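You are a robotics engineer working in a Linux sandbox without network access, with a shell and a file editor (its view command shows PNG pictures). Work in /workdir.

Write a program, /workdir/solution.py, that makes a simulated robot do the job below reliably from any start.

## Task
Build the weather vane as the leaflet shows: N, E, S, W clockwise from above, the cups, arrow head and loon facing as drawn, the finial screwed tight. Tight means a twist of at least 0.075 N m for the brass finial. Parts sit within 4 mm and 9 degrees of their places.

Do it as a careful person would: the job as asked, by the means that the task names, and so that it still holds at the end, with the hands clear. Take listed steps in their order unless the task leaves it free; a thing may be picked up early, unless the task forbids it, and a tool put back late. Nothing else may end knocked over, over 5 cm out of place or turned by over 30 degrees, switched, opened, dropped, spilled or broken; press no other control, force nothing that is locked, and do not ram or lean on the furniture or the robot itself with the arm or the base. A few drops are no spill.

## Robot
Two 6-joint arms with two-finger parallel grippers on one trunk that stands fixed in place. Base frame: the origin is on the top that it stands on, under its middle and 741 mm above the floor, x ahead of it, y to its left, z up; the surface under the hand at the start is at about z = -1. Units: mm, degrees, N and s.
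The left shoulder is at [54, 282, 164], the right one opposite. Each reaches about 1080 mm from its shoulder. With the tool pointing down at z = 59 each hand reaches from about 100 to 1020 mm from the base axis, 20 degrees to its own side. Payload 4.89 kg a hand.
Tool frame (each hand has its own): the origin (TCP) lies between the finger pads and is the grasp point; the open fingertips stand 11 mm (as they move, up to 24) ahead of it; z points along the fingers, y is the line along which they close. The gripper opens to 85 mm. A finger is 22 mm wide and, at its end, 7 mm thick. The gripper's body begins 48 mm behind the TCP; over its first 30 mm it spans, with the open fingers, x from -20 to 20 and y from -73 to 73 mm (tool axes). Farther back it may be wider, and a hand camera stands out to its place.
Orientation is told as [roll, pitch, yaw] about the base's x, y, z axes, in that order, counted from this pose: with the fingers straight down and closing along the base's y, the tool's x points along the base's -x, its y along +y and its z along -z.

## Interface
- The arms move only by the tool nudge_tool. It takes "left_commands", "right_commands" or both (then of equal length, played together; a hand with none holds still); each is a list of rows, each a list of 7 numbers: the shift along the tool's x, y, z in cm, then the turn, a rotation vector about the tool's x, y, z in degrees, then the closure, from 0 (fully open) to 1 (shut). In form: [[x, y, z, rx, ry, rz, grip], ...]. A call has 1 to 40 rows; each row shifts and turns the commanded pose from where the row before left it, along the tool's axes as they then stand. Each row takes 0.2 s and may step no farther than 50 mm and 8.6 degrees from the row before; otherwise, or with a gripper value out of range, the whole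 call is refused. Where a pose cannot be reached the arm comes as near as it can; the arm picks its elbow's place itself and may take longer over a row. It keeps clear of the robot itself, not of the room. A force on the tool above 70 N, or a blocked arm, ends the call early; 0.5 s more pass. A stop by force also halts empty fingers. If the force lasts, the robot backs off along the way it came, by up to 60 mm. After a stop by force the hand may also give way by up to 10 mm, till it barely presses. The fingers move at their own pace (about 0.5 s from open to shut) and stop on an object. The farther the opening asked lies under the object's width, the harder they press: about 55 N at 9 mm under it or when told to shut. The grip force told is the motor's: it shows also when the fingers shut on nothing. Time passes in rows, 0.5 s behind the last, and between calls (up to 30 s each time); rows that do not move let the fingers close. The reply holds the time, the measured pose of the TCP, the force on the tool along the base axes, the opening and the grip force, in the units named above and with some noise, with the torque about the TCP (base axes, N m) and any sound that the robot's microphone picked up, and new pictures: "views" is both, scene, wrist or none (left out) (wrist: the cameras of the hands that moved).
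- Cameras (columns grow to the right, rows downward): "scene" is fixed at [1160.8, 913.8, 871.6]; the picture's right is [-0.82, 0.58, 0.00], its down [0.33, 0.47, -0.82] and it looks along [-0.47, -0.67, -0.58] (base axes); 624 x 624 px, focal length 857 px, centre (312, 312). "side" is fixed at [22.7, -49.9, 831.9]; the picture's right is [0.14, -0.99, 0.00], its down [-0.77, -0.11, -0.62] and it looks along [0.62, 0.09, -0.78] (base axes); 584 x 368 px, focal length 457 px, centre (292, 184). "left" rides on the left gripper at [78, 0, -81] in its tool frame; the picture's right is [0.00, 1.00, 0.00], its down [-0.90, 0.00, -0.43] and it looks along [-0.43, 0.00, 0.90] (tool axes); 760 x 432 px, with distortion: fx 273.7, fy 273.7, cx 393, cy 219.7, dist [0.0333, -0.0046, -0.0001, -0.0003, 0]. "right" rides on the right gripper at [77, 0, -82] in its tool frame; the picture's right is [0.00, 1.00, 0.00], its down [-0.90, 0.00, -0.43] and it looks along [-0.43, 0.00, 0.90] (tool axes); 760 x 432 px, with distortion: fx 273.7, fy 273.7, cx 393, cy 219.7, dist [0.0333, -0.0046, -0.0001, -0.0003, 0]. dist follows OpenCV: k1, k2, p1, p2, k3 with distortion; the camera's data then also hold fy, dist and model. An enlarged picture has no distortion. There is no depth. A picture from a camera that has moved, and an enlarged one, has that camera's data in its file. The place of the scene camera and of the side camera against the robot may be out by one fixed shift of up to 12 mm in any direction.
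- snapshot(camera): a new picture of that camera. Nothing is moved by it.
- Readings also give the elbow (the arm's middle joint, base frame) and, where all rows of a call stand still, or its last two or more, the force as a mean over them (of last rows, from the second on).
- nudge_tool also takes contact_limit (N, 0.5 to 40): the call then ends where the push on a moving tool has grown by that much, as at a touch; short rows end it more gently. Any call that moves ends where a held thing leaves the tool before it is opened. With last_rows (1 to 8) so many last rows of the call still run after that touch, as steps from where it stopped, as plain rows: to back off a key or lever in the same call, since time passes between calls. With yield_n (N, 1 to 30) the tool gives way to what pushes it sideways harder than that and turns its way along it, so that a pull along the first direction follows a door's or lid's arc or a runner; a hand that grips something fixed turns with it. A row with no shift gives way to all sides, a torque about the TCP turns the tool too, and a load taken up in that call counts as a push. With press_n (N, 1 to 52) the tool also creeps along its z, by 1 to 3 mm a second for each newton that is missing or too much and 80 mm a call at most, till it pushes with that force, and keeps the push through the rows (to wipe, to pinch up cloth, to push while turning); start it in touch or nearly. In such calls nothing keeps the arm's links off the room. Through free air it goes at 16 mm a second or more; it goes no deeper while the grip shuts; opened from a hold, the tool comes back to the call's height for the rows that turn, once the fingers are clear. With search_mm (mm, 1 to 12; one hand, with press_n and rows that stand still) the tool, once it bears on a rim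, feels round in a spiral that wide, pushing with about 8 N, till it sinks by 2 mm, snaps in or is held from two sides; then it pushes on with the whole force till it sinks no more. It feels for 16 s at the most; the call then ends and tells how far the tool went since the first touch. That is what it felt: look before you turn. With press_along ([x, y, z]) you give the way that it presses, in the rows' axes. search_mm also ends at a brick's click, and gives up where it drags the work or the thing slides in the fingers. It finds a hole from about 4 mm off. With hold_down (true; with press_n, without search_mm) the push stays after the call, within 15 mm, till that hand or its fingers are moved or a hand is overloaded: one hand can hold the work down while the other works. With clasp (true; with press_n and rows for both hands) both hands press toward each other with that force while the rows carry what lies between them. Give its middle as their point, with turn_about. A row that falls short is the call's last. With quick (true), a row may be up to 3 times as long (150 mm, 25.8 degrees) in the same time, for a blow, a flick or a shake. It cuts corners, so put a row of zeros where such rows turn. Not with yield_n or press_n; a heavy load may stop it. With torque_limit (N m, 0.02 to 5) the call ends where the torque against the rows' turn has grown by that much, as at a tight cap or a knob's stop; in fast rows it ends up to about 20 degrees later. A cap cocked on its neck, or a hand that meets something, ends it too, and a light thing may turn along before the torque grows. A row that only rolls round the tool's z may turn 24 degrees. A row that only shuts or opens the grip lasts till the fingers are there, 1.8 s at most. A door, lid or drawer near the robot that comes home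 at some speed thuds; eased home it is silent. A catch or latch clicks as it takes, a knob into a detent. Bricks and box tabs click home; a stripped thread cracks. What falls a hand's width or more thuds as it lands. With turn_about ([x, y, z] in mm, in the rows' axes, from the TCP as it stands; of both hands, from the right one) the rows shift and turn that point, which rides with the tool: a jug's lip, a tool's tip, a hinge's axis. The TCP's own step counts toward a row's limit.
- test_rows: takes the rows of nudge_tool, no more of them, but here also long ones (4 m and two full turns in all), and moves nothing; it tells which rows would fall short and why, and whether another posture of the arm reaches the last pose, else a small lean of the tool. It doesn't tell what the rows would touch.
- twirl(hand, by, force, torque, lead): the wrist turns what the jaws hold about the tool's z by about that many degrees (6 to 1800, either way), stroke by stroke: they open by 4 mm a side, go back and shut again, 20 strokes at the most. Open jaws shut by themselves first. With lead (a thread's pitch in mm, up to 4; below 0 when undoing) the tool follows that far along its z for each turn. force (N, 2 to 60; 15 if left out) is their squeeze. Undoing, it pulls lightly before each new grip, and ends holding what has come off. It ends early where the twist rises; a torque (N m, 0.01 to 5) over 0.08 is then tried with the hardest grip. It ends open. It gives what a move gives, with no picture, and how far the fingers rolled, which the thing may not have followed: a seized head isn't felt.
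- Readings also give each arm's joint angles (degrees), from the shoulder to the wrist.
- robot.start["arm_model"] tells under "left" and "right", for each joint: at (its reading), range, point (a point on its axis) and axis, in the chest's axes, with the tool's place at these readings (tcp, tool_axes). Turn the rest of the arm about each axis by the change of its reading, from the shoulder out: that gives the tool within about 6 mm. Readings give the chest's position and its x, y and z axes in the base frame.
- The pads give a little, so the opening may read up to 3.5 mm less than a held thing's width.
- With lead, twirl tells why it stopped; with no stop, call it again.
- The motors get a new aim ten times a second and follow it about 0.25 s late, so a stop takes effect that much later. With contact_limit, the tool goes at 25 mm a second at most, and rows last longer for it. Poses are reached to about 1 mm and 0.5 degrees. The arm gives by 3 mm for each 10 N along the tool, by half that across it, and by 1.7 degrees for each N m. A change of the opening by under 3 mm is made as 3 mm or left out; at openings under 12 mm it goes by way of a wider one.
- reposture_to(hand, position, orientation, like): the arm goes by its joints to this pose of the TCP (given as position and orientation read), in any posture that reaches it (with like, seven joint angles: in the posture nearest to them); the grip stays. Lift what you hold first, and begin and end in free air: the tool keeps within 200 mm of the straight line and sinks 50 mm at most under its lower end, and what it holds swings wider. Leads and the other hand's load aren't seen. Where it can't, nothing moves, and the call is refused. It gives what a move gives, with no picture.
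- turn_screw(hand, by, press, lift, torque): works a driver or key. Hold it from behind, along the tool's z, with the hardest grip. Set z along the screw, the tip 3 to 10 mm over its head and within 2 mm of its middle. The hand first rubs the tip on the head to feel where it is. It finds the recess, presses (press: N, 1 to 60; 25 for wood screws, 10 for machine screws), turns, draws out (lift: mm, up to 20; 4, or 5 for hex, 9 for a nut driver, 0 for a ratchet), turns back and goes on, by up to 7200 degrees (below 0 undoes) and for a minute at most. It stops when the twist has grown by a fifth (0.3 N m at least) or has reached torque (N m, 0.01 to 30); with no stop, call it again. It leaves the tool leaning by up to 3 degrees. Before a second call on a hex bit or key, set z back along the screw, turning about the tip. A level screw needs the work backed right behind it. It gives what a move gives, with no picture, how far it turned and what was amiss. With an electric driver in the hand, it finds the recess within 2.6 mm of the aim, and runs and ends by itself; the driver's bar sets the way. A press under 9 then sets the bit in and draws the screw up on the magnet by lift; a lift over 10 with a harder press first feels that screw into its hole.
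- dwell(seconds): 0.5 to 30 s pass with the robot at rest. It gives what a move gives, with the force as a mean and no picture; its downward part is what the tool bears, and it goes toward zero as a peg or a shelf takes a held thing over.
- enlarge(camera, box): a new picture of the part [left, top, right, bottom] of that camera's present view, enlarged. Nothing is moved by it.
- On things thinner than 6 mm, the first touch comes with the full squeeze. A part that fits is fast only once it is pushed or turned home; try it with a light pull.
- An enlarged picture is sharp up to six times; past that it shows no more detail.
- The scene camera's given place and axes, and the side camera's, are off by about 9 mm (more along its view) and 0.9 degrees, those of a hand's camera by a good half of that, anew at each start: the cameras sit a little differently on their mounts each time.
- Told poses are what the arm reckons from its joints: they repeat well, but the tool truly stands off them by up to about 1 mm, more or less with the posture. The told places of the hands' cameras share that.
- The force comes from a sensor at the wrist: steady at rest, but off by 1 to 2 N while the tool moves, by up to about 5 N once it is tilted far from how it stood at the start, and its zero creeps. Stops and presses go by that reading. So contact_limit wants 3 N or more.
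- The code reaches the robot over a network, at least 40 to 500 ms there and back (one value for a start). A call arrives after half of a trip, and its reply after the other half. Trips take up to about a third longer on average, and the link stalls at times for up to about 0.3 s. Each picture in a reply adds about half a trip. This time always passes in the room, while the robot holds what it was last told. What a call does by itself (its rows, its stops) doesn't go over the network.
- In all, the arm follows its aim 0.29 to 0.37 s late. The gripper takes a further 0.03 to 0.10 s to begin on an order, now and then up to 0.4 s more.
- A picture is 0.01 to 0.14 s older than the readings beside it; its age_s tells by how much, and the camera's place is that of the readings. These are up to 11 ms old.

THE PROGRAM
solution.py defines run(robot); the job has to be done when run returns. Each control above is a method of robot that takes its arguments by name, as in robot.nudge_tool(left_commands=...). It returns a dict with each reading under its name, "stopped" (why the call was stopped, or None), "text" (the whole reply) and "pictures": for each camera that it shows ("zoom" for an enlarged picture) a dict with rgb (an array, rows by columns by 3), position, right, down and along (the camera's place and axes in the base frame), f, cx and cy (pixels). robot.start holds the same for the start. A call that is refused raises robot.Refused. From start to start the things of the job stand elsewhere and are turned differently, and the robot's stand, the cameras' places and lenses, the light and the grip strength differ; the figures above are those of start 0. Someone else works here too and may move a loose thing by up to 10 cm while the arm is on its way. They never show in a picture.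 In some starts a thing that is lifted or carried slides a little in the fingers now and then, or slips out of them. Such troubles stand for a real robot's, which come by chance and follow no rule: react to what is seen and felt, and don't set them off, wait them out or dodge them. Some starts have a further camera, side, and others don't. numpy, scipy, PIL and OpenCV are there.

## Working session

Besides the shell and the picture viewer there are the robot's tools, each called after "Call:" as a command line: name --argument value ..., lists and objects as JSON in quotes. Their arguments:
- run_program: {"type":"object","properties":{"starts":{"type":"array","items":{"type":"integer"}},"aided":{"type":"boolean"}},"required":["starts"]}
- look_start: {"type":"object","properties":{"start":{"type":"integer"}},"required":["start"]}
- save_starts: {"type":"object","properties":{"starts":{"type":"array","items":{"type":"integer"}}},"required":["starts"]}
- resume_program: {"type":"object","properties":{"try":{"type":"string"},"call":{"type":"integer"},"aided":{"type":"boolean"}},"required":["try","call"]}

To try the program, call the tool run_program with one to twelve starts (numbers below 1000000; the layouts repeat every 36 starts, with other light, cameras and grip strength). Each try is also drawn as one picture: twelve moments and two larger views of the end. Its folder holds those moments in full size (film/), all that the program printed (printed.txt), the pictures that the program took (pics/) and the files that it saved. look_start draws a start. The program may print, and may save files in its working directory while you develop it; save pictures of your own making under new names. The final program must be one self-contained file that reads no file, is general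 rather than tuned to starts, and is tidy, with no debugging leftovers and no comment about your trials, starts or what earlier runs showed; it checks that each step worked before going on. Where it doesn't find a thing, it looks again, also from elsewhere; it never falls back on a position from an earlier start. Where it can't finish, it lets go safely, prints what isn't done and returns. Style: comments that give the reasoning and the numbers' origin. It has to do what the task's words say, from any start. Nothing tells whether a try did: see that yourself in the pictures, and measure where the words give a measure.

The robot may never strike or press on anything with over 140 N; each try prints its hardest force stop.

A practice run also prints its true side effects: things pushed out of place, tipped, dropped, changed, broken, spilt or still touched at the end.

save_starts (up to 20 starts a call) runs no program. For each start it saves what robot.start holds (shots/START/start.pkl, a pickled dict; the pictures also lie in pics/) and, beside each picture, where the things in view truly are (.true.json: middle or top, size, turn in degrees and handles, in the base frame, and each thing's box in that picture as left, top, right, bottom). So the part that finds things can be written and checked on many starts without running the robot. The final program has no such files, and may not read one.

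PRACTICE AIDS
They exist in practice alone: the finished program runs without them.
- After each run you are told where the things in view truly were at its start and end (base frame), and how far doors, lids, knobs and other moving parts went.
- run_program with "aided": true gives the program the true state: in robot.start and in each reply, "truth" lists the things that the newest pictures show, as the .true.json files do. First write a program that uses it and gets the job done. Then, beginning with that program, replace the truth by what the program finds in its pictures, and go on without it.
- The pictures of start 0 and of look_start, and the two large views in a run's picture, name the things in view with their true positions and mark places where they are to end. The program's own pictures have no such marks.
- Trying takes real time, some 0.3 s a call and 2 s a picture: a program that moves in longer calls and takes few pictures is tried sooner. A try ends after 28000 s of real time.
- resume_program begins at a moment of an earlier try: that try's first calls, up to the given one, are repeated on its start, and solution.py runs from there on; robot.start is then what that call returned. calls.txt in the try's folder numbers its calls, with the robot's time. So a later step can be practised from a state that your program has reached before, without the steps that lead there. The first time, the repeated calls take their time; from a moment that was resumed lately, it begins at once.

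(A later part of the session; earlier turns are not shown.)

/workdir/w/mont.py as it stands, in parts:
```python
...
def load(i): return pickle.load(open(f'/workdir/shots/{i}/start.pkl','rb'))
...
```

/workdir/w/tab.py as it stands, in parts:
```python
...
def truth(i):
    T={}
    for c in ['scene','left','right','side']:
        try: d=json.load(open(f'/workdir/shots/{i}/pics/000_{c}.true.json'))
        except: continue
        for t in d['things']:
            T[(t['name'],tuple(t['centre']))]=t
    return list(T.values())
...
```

```bash
cd /workdir && python3 - <<'E'
import sys; sys.path.insert(0,'w')
from tab import truth
for t in truth(2): print({k:t[k] for k in t if k not in('box',)})
import pickle
s=pickle.load(open('shots/2/start.pkl','rb'))
print(s.keys()); print({k:(v if k!='rgb' else v.shape) for k,v in s['pictures']['right'].items()})
v,p=pickle.load(open('runs/021_start48/v009.pkl','rb')); print({k:(x if k!='rgb' else x.shape) for k,x in v.items()})
E
ls runs/021_start48/pics | head -3; cat runs/021_start48/pics/*zoom*.json | head -40; grep -h "stop:" runs/021*/log.txt | sort | uniq -c
```

```text
{'name': 'weather vane foot', 'centre': [445.0, -131.0, 120.0], 'size': [127.0, 127.0, 228.0], 'yaw': 76.0, 'tilt': 0, 'foot_top_z': [6.0, 234.0]}
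{'name': 'copper rain skirt', 'centre': [517.0, -442.0, 16.0], 'size': [55.0, 55.0, 20.0], 'yaw': 76.0, 'tilt': 0, 'foot_top_z': [6.0, 26.0]}
{'name': 'large copper ball', 'centre': [539.0, -356.0, 25.0], 'size': [47.0, 47.0, 37.0], 'yaw': 76.0, 'tilt': 0, 'foot_top_z': [6.0, 43.0]}
{'name': 'compass cross', 'centre': [359.0, -311.0, 13.0], 'size': [174.0, 174.0, 14.0], 'yaw': 121.0, 'tilt': 0, 'foot_top_z': [6.0, 20.0]}
{'name': 'mast sleeve', 'centre': [451.0, -405.0, 31.0], 'size': [22.0, 22.0, 49.0], 'yaw': 76.0, 'tilt': 0, 'foot_top_z': [6.0, 55.0]}
{'name': 'cup rotor', 'centre': [456.0, 79.0, 17.0], 'size': [126.0, 109.0, 22.0], 'yaw': 76.0, 'tilt': 0, 'foot_top_z': [6.0, 28.0]}
{'name': 'small copper ball', 'centre': [559.0, 42.0, 19.0], 'size': [31.0, 31.0, 25.0], 'yaw': 76.0, 'tilt': 0, 'foot_top_z': [6.0, 32.0]}
{'name': 'brass thrust ring', 'centre': [581.0, 128.0, 18.0], 'size': [22.0, 22.0, 8.0], 'yaw': 76.0, 'tilt': 0, 'foot_top_z': [14.0, 22.0]}
{'name': 'vane bar', 'centre': [597.0, -169.0, 17.0], 'size': [194.0, 23.0, 22.0], 'yaw': 76.0, 'tilt': 0, 'foot_top_z': [6.0, 28.0]}
{'name': 'north letter', 'centre': [352.0, -496.0, 34.0], 'size': [29.0, 16.0, 52.0], 'yaw': 76.0, 'tilt': 0, 'foot_top_z': [8.0, 59.0]}
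{'name': 'east letter', 'centre': [504.0, -534.0, 34.0], 'size': [29.0, 16.0, 52.0], 'yaw': 76.0, 'tilt': 0, 'foot_top_z': [8.0, 59.0]}
{'name': 'south letter', 'centre': [428.0, -515.0, 34.0], 'size': [29.0, 16.0, 52.0], 'yaw': 76.0, 'tilt': 0, 'foot_top_z': [8.0, 59.0]}
{'name': 'west letter', 'centre': [276.0, -477.0, 34.0], 'size': [33.0, 16.0, 52.0], 'yaw': 76.0, 'tilt': 0, 'foot_top_z': [8.0, 59.0]}
{'name': 'wind cup', 'centre': [465.0, 258.0, 34.0], 'size': [33.0, 20.0, 52.0], 'yaw': 76.0, 'tilt': 0, 'foot_top_z': [8.0, 60.0]}
{'name': 'wind cup', 'centre': [536.0, 240.0, 34.0], 'size': [33.0, 20.0, 52.0], 'yaw': 76.0, 'tilt': 0, 'foot_top_z': [8.0, 60.0]}
{'name': 'wind cup', 'centre': [607.0, 222.0, 34.0], 'size': [33.0, 20.0, 52.0], 'yaw': 76.0, 'tilt': 0, 'foot_top_z': [8.0, 60.0]}
dict_keys(['stopped', 'text', 'time_s', 'left_position', 'left_orientation', 'left_ft_force', 'left_torque', 'left_finger_gap', 'left_grasp_force', 'left_joint angles', 'left_elbow', 'right_position', 'right_orientation', 'right_ft_force', 'right_torque', 'right_finger_gap', 'right_grasp_force', 'right_joint angles', 'right_elbow', 'chest position', 'chest axes', 'pictures', 'arm_model'])
{'position': array([ 423. , -441.4,  392.3]), 'right': array([ 6.e-04,  1.e+00, -1.e-04]), 'down': array([ 9.027e-01, -6.000e-04,  4.303e-01]), 'along': array([ 4.303e-01, -4.000e-04, -9.027e-01]), 'f': 273.7, 'cx': 393.0, 'cy': 219.7, 'fy': 273.7, 'dist': array([ 0.0333, -0.0046, -0.0001, -0.0003,  0.    ]), 'model': 'radial', 'age_s': 0.044, 'rgb': (432, 760, 3)}
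{'rgb': (434, 760, 3), 'told': array([[ 7.44453631e-01,  5.82521206e-01, -3.26278769e-01,
         5.03900000e+02],
       [ 6.67653233e-01, -6.45618570e-01,  3.70696402e-01,
         9.55000000e+01],
       [ 5.28688341e-03, -4.93807358e-01, -8.69555255e-01,
         3.91300000e+02],
       [ 0.00000000e+00,  0.00000000e+00,  0.00000000e+00,
         1.00000000e+00]]), 'camera': array([[ 7.42380633e-01,  5.83902511e-01, -3.28525269e-01,
         5.02871509e+02],
       [ 6.69978268e-01, -6.47251747e-01,  3.63585335e-01,
         9.08935392e+01],
       [-3.40164026e-04, -4.90023502e-01, -8.71709155e-01,
         3.92330400e+02],
       [ 0.00000000e+00,  0.00000000e+00,  0.00000000e+00,
         1.00000000e+00]]), 'focal': 728.5, 'centre': array([355.9,  32.6]), 'size': array([760, 434])}
000_left.json
000_left.png
000_right.json
{"position": [370.3, -100.4, 590.1], "right": [-0.0041, 1.0, 0.0029], "down": [0.976, 0.0047, -0.2179], "along": [-0.2179, 0.002, -0.976], "f": 330.5, "cx": 328.6, "cy": 245.1, "age_s": 0.116}{"position": [371.2, 0.4, 487.7], "right": [0.0076, 1.0, 0.0004], "down": [0.9048, -0.0071, 0.4258], "along": [0.4258, -0.0029, -0.9048], "f": 581.0, "cx": 378.6, "cy": 354.4, "age_s": 0.118}{"position": [371.2, 0.3, 487.8], "right": [0.0076, 1.0, 0.0006], "down": [0.9047, -0.0071, 0.4259], "along": [0.4259, -0.0027, -0.9048], "f": 1037.1, "cx": 71.9, "cy": 451.1, "age_s": 0.118}{"position": [416.2, 129.0, 435.1], "right": [-0.001, 1.0, 0.0023], "down": [0.9025, -0.0001, 0.4307], "along": [0.4307, 0.0024, -0.9025], "f": 854.6, "cx": 390.4, "cy": 502.0, "age_s": 0.13}{"position": [473.7, -11.8, 408.9], "right": [-1.0, -0.0074, -0.0036], "down": [-0.0083, 0.9018, 0.432], "along": [0.0001, 0.432, -0.9019], "f": 673.7, "cx": 385.7, "cy": 232.1, "age_s": 0.132}{"position":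 [590.4, -72.7, 344.5], "right": [-0.8668, -0.4986, 0.0018], "down": [-0.3174, 0.5546, 0.7692], "along": [-0.3846, 0.6661, -0.639], "f": 524.7, "cx": 372.3, "cy": 273.0, "age_s": 0.117}{"position": [404.0, 248.9, 409.7], "right": [0.8649, 0.5019, -0.0003], "down": [0.4546, -0.7831, 0.4242], "along": [0.2127, -0.3671, -0.9055], "f": 666.3, "cx": 374.9, "cy": 234.4, "age_s": 0.134}{"position": [474.1, 174.7, 437.8], "right": [1.0, 0.003, 0.0037], "down": [0.0043, -0.9103, -0.4138], "along": [0.0021, 0.4138, -0.9103], "f": 684.6, "cx": 376.1, "cy": -90.0, "age_s": 0.109}{"position": [370.4, -98.8, 591.1], "right": [0.0058, 1.0, -0.0012], "down": [0.9758, -0.0059, -0.2184], "along": [-0.2184, 0.0001, -0.9759], "f": 333.3, "cx": 325.9, "cy": 251.8, "age_s": 0.117}{"position": [421.4, 124.0, 429.9], "right": [-0.0016, 1.0, 0.0003], "down": [0.9029, 0.0013, 0.4297], "along": [0.4297, 0.001, -0.9029], "f": 844.5, "cx": 391.9, "cy": 498.5, "age_s": 0.133}{"position": [478.2, 263.1, 404.3], "right": [1.0, 0.0026, 0.0012], "down": [0.0018, -0.9011, 0.4336], "along": [0.0023, -0.4336, -0.9011], "f": 662.7, "cx": 388.0, "cy": 235.4, "age_s": 0.124}{"position": [314.3, 288.8, 339.7], "right": [0.707, 0.7072, 0.0038], "down": [0.4513, -0.4553, 0.7675], "along": [0.5445, -0.541, -0.641], "f": 500.9, "cx": 378.7, "cy": 273.1, "age_s": 0.103}{"position": [409.4, 3.3, 404.7], "right": [-0.8674, 0.4975, -0.0037], "down": [0.4473, 0.783, 0.4323], "along": [0.2181, 0.3733, -0.9017], "f": 628.1, "cx": 380.8, "cy": 243.5, "age_s": 0.124}{"position": [478.3, 78.1, 433.2], "right": [-1.0, -0.003, 0.0032], "down": [-0.0039, 0.9112, -0.4119], "along": [-0.0017, -0.412, -0.9112], "f": 678.0, "cx": 377.3, "cy": -84.6, "age_s": 0.112}{"position": [322.8, 265.9, 398.1], "right": [-0.6433, 0.7656, -0.0047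], "down": [0.625, 0.5286, 0.5745], "along": [0.4423, 0.3666, -0.8185], "f": 496.4, "cx": 368.5, "cy": 247.7, "age_s": 0.134}{"position": [301.6, 199.3, 439.7], "right": [-0.985, 0.1721, -0.0], "down": [0.1548, 0.8858, 0.4375], "along": [0.0754, 0.431, -0.8991], "f": 416.6, "cx": 404.6, "cy": 252.2, "age_s": 0.126}{"position": [393.4, 148.7, 439.2], "right": [-0.0048, 1.0, -0.0004], "down": [0.9045, 0.0044, 0.4265], "along": [0.4265, 0.0017, -0.9045], "f": 568.8, "cx": 393.7, "cy": 234.8, "age_s": 0.11}{"position": [197.4, 107.7, 439.9], "right": [0.0036, 1.0, 0.0025], "down": [0.902, -0.0044, 0.4319], "along": [0.4319, 0.0006, -0.9019], "f": 566.0, "cx": 395.6, "cy": 239.9, "age_s": 0.115}{"position": [457.3, -142.7, 440.7], "right": [-0.006, 1.0, 0.0009], "down": [0.9016, 0.005, 0.4325], "along": [0.4325, 0.0035, -0.9016], "f": 568.8, "cx": 399.6, "cy": 238.9, "age_s": 0.114}{"position": [260.9, -185.0, 441.2], "right": [0.0032, 1.0, -0.0037], "down": [0.9036, -0.0012, 0.4285], "along": [0.4285, -0.0047, -0.9036], "f": 566.2, "cx": 392.7, "cy": 237.9, "age_s": 0.119}{"position": [390.8, -274.4, 180.2], "right": [-0.1863, 0.9825, 0.0021], "down": [0.6254, 0.1169, 0.7715], "along": [0.7578, 0.1451, -0.6362], "f": 1607.8, "cx": 353.6, "cy": 273.8, "age_s": 0.109}{"position": [547.1, -250.3, 180.5], "right": [-0.2405, 0.9707, -0.0006], "down": [0.6173, 0.1534, 0.7717], "along": [0.7491, 0.1852, -0.636], "f": 1606.1, "cx": 347.6, "cy": 285.5, "age_s": 0.125}{"position": [469.7, -266.4, 181.1], "right": [-0.2318, 0.9727, -0.0004], "down": [0.6187, 0.1478, 0.7716], "along": [0.7506, 0.1786, -0.6361], "f": 1615.2, "cx": 341.8, "cy": 282.9, "age_s": 0.137}{"position": [317.1, -296.2, 181.1], "right": [-0.215, 0.9767, 0.0046], "down": [0.626, 0.1342, 0.7682], "along": [0.7495, 0.168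, -0.6403], "f": 1607.8, "cx": 350.6, "cy": 279.8, "age_s": 0.106}{"position": [717.4, -133.4, 200.2], "right": [0.2732, 0.962, 0.0005], "down": [0.8372, -0.2374, -0.4927], "along": [-0.4738, 0.135, -0.8702], "f": 1093.6, "cx": 346.2, "cy": -137.0, "age_s": 0.118}{"position": [610.6, -23.0, 403.0], "right": [0.7447, 0.6674, -0.003], "down": [0.5794, -0.6489, -0.4932], "along": [-0.3311, 0.3656, -0.8699], "f": 645.0, "cx": 371.8, "cy": 261.8, "age_s": 0.105}{"position": [503.9, 95.5, 391.3], "right": [0.7444, 0.6676, 0.0053], "down": [0.5825, -0.6456, -0.4938], "along": [-0.3263, 0.3707, -0.8696], "f": 728.5, "cx": 356.4, "cy": 33.1, "age_s": 0.12}{"position": [503.2, 96.5, 382.5], "right": [0.7455, 0.6665, 0.0023], "down": [0.5812, -0.6483, -0.4918], "along": [-0.3263, 0.368, -0.8706], "f": 1644.5, "cx": 359.0, "cy": -482.3, "age_s": 0.108}{"position": [672.5, -54.5, 195.3], "right": [0.9023, 0.4311, 0.0013], "down": [0.3933, -0.8218, -0.4123], "along": [-0.1766, 0.3726, -0.911], "f": 1061.0, "cx": 354.9, "cy": -99.7, "age_s": 0.122}{"position": [573.1, 17.9, 398.6], "right": [0.741, 0.6716, 0.0046], "down": [0.612, -0.6724, -0.4163], "along": [-0.2765, 0.3113, -0.9092], "f": 650.9, "cx": 376.2, "cy": 224.5, "age_s": 0.104}{"position": [491.7, 107.4, 386.9], "right": [0.741, 0.6715, 0.0044], "down": [0.614, -0.6749, -0.4093], "along": [-0.2719, 0.306, -0.9124], "f": 641.2, "cx": 352.4, "cy": 67.0, "age_s": 0.123}{"position": [493.1, 108.3, 377.0], "right": [0.7414, 0.6711, 0.0034], "down": [0.6134, -0.6755, -0.4093], "along": [-0.2724, 0.3055, -0.9124], "f": 1643.5, "cx": 358.7, "cy": -369.5, "age_s": 0.118}{"position": [501.9, -71.9, 195.8], "right": [-0.2083, 0.9781, 0.0064], "down": [0.888, 0.1919, -0.4179], "along": [-0.4099, -0.0813, -0.9085], "f": 456.7, "cx": 367.8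, "cy": 86.0, "age_s": 0.131}{"position": [634.3, 22.2, 400.1], "right": [0.5442, 0.8389, -0.0012], "down": [0.7592, -0.4931, -0.4249], "along": [-0.3571, 0.2303, -0.9052], "f": 622.6, "cx": 370.9, "cy": 295.0, "age_s": 0.137}{"position": [498.8, 111.2, 386.2], "right": [0.5353, 0.8446, -0.0046], "down": [0.7659, -0.4878, -0.4189], "along": [-0.3561, 0.2207, -0.908], "f": 301.2, "cx": 368.0, "cy": 204.6, "age_s": 0.112}{"position": [497.8, 111.7, 379.2], "right": [0.5355, 0.8445, -0.0047], "down": [0.7658, -0.488, -0.419], "along": [-0.3561, 0.2208, -0.9079], "f": 706.8, "cx": 363.4, "cy": -52.5, "age_s": 0.119}{"position": [541.0, -170.5, 190.7], "right": [0.979, 0.2041, 0.0011], "down": [0.1839, -0.8846, 0.4286], "along": [0.0884, -0.4194, -0.9035], "f": 1272.6, "cx": 342.9, "cy": 208.6, "age_s": 0.116}{"position": [328.2, 90.5, 298.0], "right": [-0.2145, 0.9767, 0.0021], "down": [0.8812, 0.1926, 0.4317], "along": [0.4212, 0.0946, -0.9021], "f": 380.0, "cx": 374.5, "cy": 144.5, "age_s": 0.128}{"position": [328.3, 90.5, 298.0], "right": [-0.214, 0.9768, 0.0021], "down": [0.8813, 0.1922, 0.4318], "along": [0.4213, 0.0943, -0.902], "f": 642.6, "cx": 366.1, "cy": 125.9, "age_s": 0.107}{"position": [327.4, 90.9, 243.8], "right": [-0.2141, 0.9768, 0.0057], "down": [0.8789, 0.1901, 0.4374], "along": [0.4261, 0.0985, -0.8993], "f": 719.0, "cx": 356.7, "cy": 65.4, "age_s": 0.133}{"position": [327.6, 92.5, 265.9], "right": [-0.1973, 0.9804, 0.0048], "down": [0.884, 0.1758, 0.4331], "along": [0.4238, 0.0897, -0.9013], "f": 586.0, "cx": 365.2, "cy": 91.9, "age_s": 0.115}{"position": [327.5, 92.5, 265.9], "right": [-0.1973, 0.9804, 0.0047], "down": [0.8841, 0.1759, 0.433], "along": [0.4236, 0.0896, -0.9014], "f": 1328.6, "cx": 353.4, "cy": 237.4, "age_s": 0.124}{"position": [692.7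, -139.3, 189.6], "right": [0.9777, 0.2101, -0.0001], "down": [0.1904, -0.8856, 0.4237], "along": [0.0889, -0.4142, -0.9058], "f": 1279.1, "cx": 335.7, "cy": 208.5, "age_s": 0.115}{"position": [441.8, 233.0, 257.9], "right": [0.973, 0.2148, 0.0841], "down": [0.157, -0.884, 0.4404], "along": [0.169, -0.4154, -0.8938], "f": 280.4, "cx": 385.9, "cy": 220.5, "age_s": 0.105}{"position": [441.8, 233.0, 258.0], "right": [0.973, 0.2148, 0.0841], "down": [0.157, -0.884, 0.4405], "along": [0.169, -0.4154, -0.8938], "f": 494.3, "cx": 372.0, "cy": 184.6, "age_s": 0.125}{"position": [431.2, 273.4, 244.0], "right": [0.9713, 0.2043, 0.1223], "down": [0.1316, -0.8886, 0.4395], "along": [0.1984, -0.4108, -0.8898], "f": 728.8, "cx": 353.8, "cy": 67.2, "age_s": 0.137}{"position": [432.1, 273.0, 265.3], "right": [0.9728, 0.1962, 0.1228], "down": [0.1246, -0.8911, 0.4365], "along": [0.1951, -0.4093, -0.8913], "f": 584.3, "cx": 380.8, "cy": 91.1, "age_s": 0.117}{"position": [432.1, 273.0, 265.2], "right": [0.9728, 0.1962, 0.1228], "down": [0.1246, -0.891, 0.4365], "along": [0.1951, -0.4094, -0.8913], "f": 1363.1, "cx": 392.1, "cy": 250.3, "age_s": 0.11}{"position": [617.1, -146.1, 183.1], "right": [0.9768, 0.2143, -0.0011], "down": [0.1856, -0.8438, 0.5036], "along": [0.107, -0.4921, -0.864], "f": 1320.6, "cx": 355.9, "cy": 254.1, "age_s": 0.114}{"position": [640.4, 81.8, 314.8], "right": [0.207, -0.9728, 0.1046], "down": [-0.897, -0.1461, 0.4171], "along": [-0.3905, -0.1802, -0.9028], "f": 404.3, "cx": 518.5, "cy": 127.0, "age_s": 0.137}{"position": [640.4, 81.8, 314.7], "right": [0.2066, -0.9728, 0.1047], "down": [-0.8971, -0.1457, 0.4171], "along": [-0.3905, -0.1802, -0.9028], "f": 675.5, "cx": 624.9, "cy": 134.5, "age_s": 0.127}{"position": [621.4, 170.9, 253.7], "right": [0.2065, -0.9708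, 0.1226], "down": [-0.8983, -0.1383, 0.4171], "along": [-0.3879, -0.1962, -0.9006], "f": 746.6, "cx": 351.8, "cy": 70.3, "age_s": 0.122}{"position": [621.6, 169.6, 276.3], "right": [0.1895, -0.9742, 0.1227], "down": [-0.9009, -0.1229, 0.4162], "along": [-0.3903, -0.1894, -0.901], "f": 623.0, "cx": 379.7, "cy": 101.6, "age_s": 0.134}{"position": [621.6, 169.6, 276.2], "right": [0.1896, -0.9742, 0.1227], "down": [-0.9009, -0.1229, 0.4162], "along": [-0.3904, -0.1895, -0.9009], "f": 1419.0, "cx": 382.4, "cy": 274.9, "age_s": 0.137}{"position": [465.1, -187.3, 191.4], "right": [0.9773, 0.2118, 0.0028], "down": [0.1897, -0.8813, 0.4328], "along": [0.0941, -0.4225, -0.9015], "f": 1213.3, "cx": 353.6, "cy": 206.9, "age_s": 0.122}{"position": [487.3, 89.8, 299.9], "right": [-0.9772, -0.2121, -0.0048], "down": [-0.1926, 0.8778, 0.4385], "along": [-0.0888, 0.4294, -0.8988], "f": 505.3, "cx": 362.9, "cy": 368.5, "age_s": 0.107}{"position": [487.3, 89.8, 300.0], "right": [-0.9772, -0.2121, -0.0048], "down": [-0.1926, 0.8778, 0.4385], "along": [-0.0888, 0.4294, -0.8988], "f": 420.8, "cx": 367.4, "cy": 330.9, "age_s": 0.114}{"position": [509.7, -26.8, 247.1], "right": [-0.9773, -0.2122, -0.0015], "down": [-0.1922, 0.8822, 0.4299], "along": [-0.0899, 0.4204, -0.9029], "f": 693.4, "cx": 361.2, "cy": 65.9, "age_s": 0.125}{"position": [511.3, -25.9, 268.2], "right": [-0.9753, -0.2209, -0.0005], "down": [-0.1997, 0.8806, 0.4297], "along": [-0.0944, 0.4193, -0.903], "f": 589.0, "cx": 369.4, "cy": 92.3, "age_s": 0.11}{"position": [511.3, -25.9, 268.3], "right": [-0.9753, -0.2209, -0.0007], "down": [-0.1998, 0.8806, 0.4298], "along": [-0.0943, 0.4193, -0.9029], "f": 1220.6, "cx": 342.3, "cy": 208.9, "age_s": 0.107}{"position": [588.6, -109.3, 216.8], "right": [0.5001, 0.866, 0.0018], "down":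 [0.8635, -0.4986, -0.0759], "along": [-0.0649, 0.0395, -0.9971], "f": 1653.9, "cx": 331.8, "cy": -67.8, "age_s": 0.136}{"position": [496.9, 111.9, 420.5], "right": [0.5365, 0.8439, 0.0048], "down": [0.8414, -0.5345, -0.0799], "along": [-0.0649, 0.0469, -0.9968], "f": 837.4, "cx": 370.7, "cy": 200.8, "age_s": 0.112}{"position": [462.6, 134.1, 409.1], "right": [0.5439, 0.8391, 0.0043], "down": [0.8366, -0.5419, -0.0805], "along": [-0.0652, 0.0475, -0.9967], "f": 981.3, "cx": 342.7, "cy": 3.9, "age_s": 0.108}{"position": [463.6, 133.8, 398.1], "right": [0.5438, 0.8392, 0.0042], "down": [0.8367, -0.5417, -0.0804], "along": [-0.0652, 0.0473, -0.9967], "f": 1640.5, "cx": 352.8, "cy": -5.9, "age_s": 0.125}{"position": [369.8, -100.5, 591.5], "right": [0.001, 1.0, 0.0007], "down": [0.9763, -0.0007, -0.2164], "along": [-0.2164, 0.0008, -0.9763], "f": 333.2, "cx": 325.9, "cy": 250.7, "age_s": 0.124}{"position": [363.8, 311.4, 199.6], "right": [-0.2217, 0.9751, 0.0017], "down": [0.9719, 0.2211, -0.0815], "along": [-0.0798, -0.0165, -0.9967], "f": 621.0, "cx": 380.8, "cy": 51.8, "age_s": 0.116}{"position": [538.8, 137.8, 406.5], "right": [-0.213, 0.9771, 0.0015], "down": [0.9737, 0.2124, -0.0815], "along": [-0.0799, -0.0159, -0.9967], "f": 981.7, "cx": 381.5, "cy": 306.9, "age_s": 0.126}{"position": [462.3, 120.9, 393.2], "right": [-0.2131, 0.9771, 0.0017], "down": [0.9737, 0.2125, -0.0811], "along": [-0.0797, -0.0156, -0.9967], "f": 411.1, "cx": 374.6, "cy": 120.8, "age_s": 0.119}{"position": [462.3, 120.6, 385.8], "right": [-0.2133, 0.977, 0.0008], "down": [0.9739, 0.2127, -0.0782], "along": [-0.0765, -0.0159, -0.997], "f": 782.1, "cx": 376.9, "cy": 49.0, "age_s": 0.134}{"position": [483.9, 435.8, 187.6], "right": [-0.9825, -0.186, 0.0017], "down": [-0.1676, 0.8894, 0.4253], "along":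 [-0.0806, 0.4176, -0.905], "f": 1409.1, "cx": 349.2, "cy": 143.7, "age_s": 0.127}{"position": [462.5, 115.6, 316.2], "right": [-0.2139, 0.9768, 0.0012], "down": [0.8825, 0.1927, 0.429], "along": [0.4188, 0.0928, -0.9033], "f": 630.0, "cx": 366.3, "cy": 476.7, "age_s": 0.13}{"position": [462.5, 115.7, 316.2], "right": [-0.2141, 0.9768, 0.0014], "down": [0.8824, 0.1928, 0.4292], "along": [0.4189, 0.0931, -0.9032], "f": 528.4, "cx": 353.8, "cy": 371.8, "age_s": 0.126}{"position": [461.7, 116.2, 307.4], "right": [-0.2139, 0.9769, 0.0049], "down": [0.8878, 0.1922, 0.4183], "along": [0.4076, 0.0938, -0.9083], "f": 779.2, "cx": 358.8, "cy": 17.3, "age_s": 0.115}{"position": [461.7, 116.0, 328.4], "right": [-0.2139, 0.9769, 0.0047], "down": [0.8876, 0.1924, 0.4186], "along": [0.408, 0.0938, -0.9081], "f": 568.6, "cx": 358.7, "cy": 377.9, "age_s": 0.109}{"position": [461.7, 116.0, 328.3], "right": [-0.2139, 0.9769, 0.0047], "down": [0.8876, 0.1924, 0.4186], "along": [0.408, 0.0938, -0.9081], "f": 1408.3, "cx": 354.3, "cy": 143.8, "age_s": 0.102}{"position": [411.7, 419.6, 188.8], "right": [-0.9797, -0.2003, -0.0018], "down": [-0.1811, 0.8821, 0.4349], "along": [-0.0855, 0.4264, -0.9005], "f": 1427.5, "cx": 359.1, "cy": 160.9, "age_s": 0.106}{"position": [497.2, 115.1, 318.3], "right": [-0.7413, -0.6702, 0.0373], "down": [-0.591, 0.6781, 0.4371], "along": [-0.3181, 0.302, -0.8987], "f": 514.6, "cx": 380.5, "cy": 404.6, "age_s": 0.115}{"position": [497.2, 115.2, 318.3], "right": [-0.7414, -0.6701, 0.0369], "down": [-0.591, 0.678, 0.4371], "along": [-0.3179, 0.3022, -0.8987], "f": 531.1, "cx": 366.7, "cy": 374.6, "age_s": 0.109}{"position": [499.0, 114.4, 305.9], "right": [-0.7414, -0.6701, 0.0367], "down": [-0.5881, 0.6751, 0.4454], "along": [-0.3232, 0.3087, -0.8946], "f": 773.7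, "cx": 356.3, "cy": 24.3, "age_s": 0.118}{"position": [498.2, 114.4, 327.5], "right": [-0.7354, -0.6767, 0.0367], "down": [-0.5968, 0.6724, 0.4379], "along": [-0.3211, 0.3001, -0.8983], "f": 555.5, "cx": 366.0, "cy": 384.1, "age_s": 0.126}{"position": [498.3, 114.4, 327.5], "right": [-0.7354, -0.6767, 0.0367], "down": [-0.5968, 0.6724, 0.4378], "along": [-0.3209, 0.3001, -0.8983], "f": 1399.4, "cx": 362.1, "cy": 159.4, "age_s": 0.102}{"position": [342.4, 405.0, 188.6], "right": [-0.9787, -0.2053, 0.0018], "down": [-0.1848, 0.8845, 0.4283], "along": [-0.0895, 0.4189, -0.9036], "f": 1418.2, "cx": 346.4, "cy": 150.8, "age_s": 0.11}{"position": [480.6, 141.6, 317.4], "right": [0.9515, -0.3076, 0.0052], "down": [-0.2798, -0.8584, 0.4299], "along": [-0.1277, -0.4105, -0.9029], "f": 512.2, "cx": 380.5, "cy": 402.8, "age_s": 0.109}{"position": [480.6, 141.6, 317.5], "right": [0.9515, -0.3076, 0.0052], "down": [-0.2797, -0.8584, 0.4299], "along": [-0.1277, -0.4105, -0.9029], "f": 529.8, "cx": 360.2, "cy": 373.3, "age_s": 0.132}{"position": [481.0, 143.7, 305.6], "right": [0.9543, -0.299, 0.0007], "down": [-0.2692, -0.8584, 0.4368], "along": [-0.1299, -0.417, -0.8996], "f": 773.7, "cx": 356.3, "cy": 23.0, "age_s": 0.134}{"position": [481.7, 142.2, 327.2], "right": [0.9516, -0.3073, 0.0053], "down": [-0.2796, -0.8586, 0.4299], "along": [-0.1275, -0.4105, -0.9029], "f": 556.9, "cx": 363.1, "cy": 382.5, "age_s": 0.105}{"position": [481.8, 142.2, 327.1], "right": [0.9516, -0.3073, 0.0053], "down": [-0.2796, -0.8586, 0.4299], "along": [-0.1275, -0.4105, -0.9029], "f": 1399.4, "cx": 356.8, "cy": 151.7, "age_s": 0.134}{"position": [426.7, 318.0, 169.0], "right": [-0.1687, 0.9857, -0.0015], "down": [0.8877, 0.1526, 0.4343], "along": [0.4283, 0.072, -0.9008], "f": 1555.9, "cx": 368.4, "cy":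 158.5, "age_s": 0.107}{"position": [406.9, 148.2, 372.3], "right": [0.3068, 0.9518, -0.0005], "down": [0.8612, -0.2774, 0.4259], "along": [0.4052, -0.131, -0.9048], "f": 641.0, "cx": 384.3, "cy": 354.0, "age_s": 0.133}{"position": [405.3, 148.3, 360.6], "right": [0.3068, 0.9518, -0.0003], "down": [0.861, -0.2775, 0.4262], "along": [0.4055, -0.131, -0.9046], "f": 905.6, "cx": 365.2, "cy": -4.0, "age_s": 0.115}{"position": [404.4, 149.6, 352.0], "right": [0.3138, 0.9495, 0.0011], "down": [0.8585, -0.2843, 0.4268], "along": [0.4055, -0.133, -0.9044], "f": 1640.5, "cx": 370.9, "cy": 233.2, "age_s": 0.107}{"position": [410.9, 395.6, 174.9], "right": [-0.2611, 0.9654, -0.0007], "down": [0.8699, 0.2355, 0.4334], "along": [0.4185, 0.1126, -0.9012], "f": 1652.0, "cx": 355.8, "cy": 197.2, "age_s": 0.122}{"position": [391.4, 101.3, 370.9], "right": [0.3101, 0.9507, -0.0002], "down": [0.8587, -0.28, 0.4292], "along": [0.408, -0.1333, -0.9032], "f": 634.2, "cx": 298.9, "cy": 352.4, "age_s": 0.112}{"position": [406.1, 149.1, 359.8], "right": [0.3017, 0.9534, -0.0023], "down": [0.8611, -0.2714, 0.43], "along": [0.4093, -0.1317, -0.9029], "f": 1199.5, "cx": 362.4, "cy": -26.3, "age_s": 0.115}{"position": [406.4, 150.1, 352.9], "right": [0.3103, 0.9507, -0.002], "down": [0.8585, -0.2794, 0.43], "along": [0.4082, -0.1351, -0.9028], "f": 1652.0, "cx": 373.9, "cy": 185.3, "age_s": 0.125}{"position": [615.9, 233.5, 169.5], "right": [0.9765, 0.2156, -0.0045], "down": [0.1964, -0.8802, 0.4321], "along": [0.0891, -0.4228, -0.9018], "f": 374.5, "cx": 375.7, "cy": 250.4, "age_s": 0.105}{"position": [478.1, 121.7, 371.8], "right": [0.9772, 0.2121, 0.0106], "down": [0.1866, -0.881, 0.4348], "along": [0.1015, -0.4229, -0.9005], "f": 758.2, "cx": 383.8, "cy": 596.3, "age_s": 0.121}{"position": [460.4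, 199.0, 359.4], "right": [0.9772, 0.2123, 0.0106], "down": [0.1867, -0.8811, 0.4345], "along": [0.1015, -0.4226, -0.9006], "f": 280.4, "cx": 385.9, "cy": 220.5, "age_s": 0.133}{"position": [461.5, 198.7, 361.6], "right": [0.9772, 0.2122, 0.0061], "down": [0.1892, -0.8836, 0.4283], "along": [0.0962, -0.4173, -0.9036], "f": 368.8, "cx": 377.1, "cy": 249.2, "age_s": 0.101}{"position": [578.4, 397.4, 185.3], "right": [-0.9783, -0.2074, -0.0023], "down": [-0.1886, 0.8848, 0.4261], "along": [-0.0863, 0.4173, -0.9046], "f": 524.3, "cx": 374.2, "cy": 180.6, "age_s": 0.123}{"position": [423.4, -56.5, 406.3], "right": [-0.9784, -0.2071, -0.0016], "down": [-0.188, 0.8851, 0.4257], "along": [-0.0868, 0.4167, -0.9049], "f": 724.1, "cx": 539.5, "cy": 162.6, "age_s": 0.122}{"position": [423.4, -56.4, 406.2], "right": [-0.9784, -0.207, -0.0016], "down": [-0.188, 0.885, 0.4259], "along": [-0.0867, 0.417, -0.9048], "f": 603.4, "cx": 591.1, "cy": 89.4, "age_s": 0.128}{"position": [511.6, -37.5, 353.7], "right": [-0.9768, -0.2139, -0.0059], "down": [-0.1945, 0.8755, 0.4422], "along": [-0.0894, 0.4331, -0.8969], "f": 346.2, "cx": 373.8, "cy": 170.3, "age_s": 0.134}{"position": [511.9, -37.6, 376.1], "right": [-0.9754, -0.2205, 0.0012], "down": [-0.1979, 0.8778, 0.4363], "along": [-0.0973, 0.4254, -0.8997], "f": 549.9, "cx": 377.7, "cy": 64.2, "age_s": 0.11}{"position": [511.9, -37.6, 376.0], "right": [-0.9754, -0.2205, 0.0012], "down": [-0.1978, 0.8778, 0.4363], "along": [-0.0973, 0.4254, -0.8997], "f": 515.3, "cx": 375.1, "cy": 188.7, "age_s": 0.123}{"position": [604.4, 273.5, 186.7], "right": [-0.9774, -0.2115, 0.0035], "down": [-0.189, 0.8808, 0.4342], "along": [-0.0949, 0.4237, -0.9008], "f": 1102.6, "cx": 377.8, "cy": 139.5, "age_s": 0.114}{"position": [475.6, 125.9, 370.8], "right": [-0.9759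, -0.2183, 0.0014], "down": [-0.1898, 0.8521, 0.4877], "along": [-0.1077, 0.4757, -0.873], "f": 707.6, "cx": 378.5, "cy": 556.5, "age_s": 0.11}{"position": [475.6, 125.9, 370.7], "right": [-0.9759, -0.2182, 0.0014], "down": [-0.1898, 0.852, 0.4878], "along": [-0.1077, 0.4758, -0.8729], "f": 280.4, "cx": 385.9, "cy": 220.5, "age_s": 0.113}{"position": [477.0, 126.5, 358.0], "right": [-0.974, -0.2256, 0.0167], "down": [-0.1876, 0.8469, 0.4976], "along": [-0.1265, 0.4815, -0.8672], "f": 704.5, "cx": 372.2, "cy": 17.8, "age_s": 0.109}{"position": [476.0, 126.1, 379.6], "right": [-0.9776, -0.2095, 0.0196], "down": [-0.1728, 0.8526, 0.4931], "along": [-0.1199, 0.4787, -0.8697], "f": 280.4, "cx": 385.9, "cy": 220.5, "age_s": 0.104}{"position": [476.1, 126.1, 379.4], "right": [-0.9776, -0.2095, 0.0198], "down": [-0.1727, 0.8525, 0.4932], "along": [-0.1202, 0.4788, -0.8697], "f": 1122.4, "cx": 371.6, "cy": 158.6, "age_s": 0.104}{"position": [372.2, -98.3, 590.8], "right": [-0.0049, 1.0, -0.0004], "down": [0.9755, 0.0046, -0.22], "along": [-0.22, -0.0015, -0.9755], "f": 332.3, "cx": 326.0, "cy": 249.9, "age_s": 0.116}{"position": [556.5, 62.8, 181.2], "right": [0.8652, 0.5015, 0.0024], "down": [0.4826, -0.834, 0.2675], "along": [0.1362, -0.2303, -0.9635], "f": 1641.5, "cx": 335.0, "cy": 101.4, "age_s": 0.12}{"position": [475.3, 98.3, 385.2], "right": [-0.9991, 0.0433, -0.0026], "down": [0.0409, 0.9608, 0.2742], "along": [0.0144, 0.2738, -0.9617], "f": 808.6, "cx": 369.6, "cy": 406.6, "age_s": 0.137}{"position": [475.1, 61.0, 373.7], "right": [-0.9991, 0.0433, 0.0037], "down": [0.0427, 0.9624, 0.2681], "along": [0.0081, 0.2681, -0.9634], "f": 913.4, "cx": 345.3, "cy": 8.9, "age_s": 0.126}{"position": [531.2, 71.4, 375.6], "right": [-0.7054, -0.7088, 0.0051], "down": [-0.6384, 0.6384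, 0.43], "along": [-0.308, 0.3001, -0.9028], "f": 1500.0, "cx": 333.5, "cy": 185.3, "age_s": 0.112}      1    stop: stopped in row 1 (right hand): the held thing left the tool; the commanded pose is now the measured one
      1    stop: stopped in row 16 (right hand): the torque grew by the amount asked; the commanded pose is now the measured one
      1    stop: stopped in row 2 (right hand): the torque grew by the amount asked; the commanded pose is now the measured one
      1    stop: stopped in row 4 (right hand): the torque grew by the amount asked; the commanded pose is now the measured one
      1    stop: stopped in row 6 (right hand): the held thing left the tool; the commanded pose is now the measured one
      9    stop: touch
```

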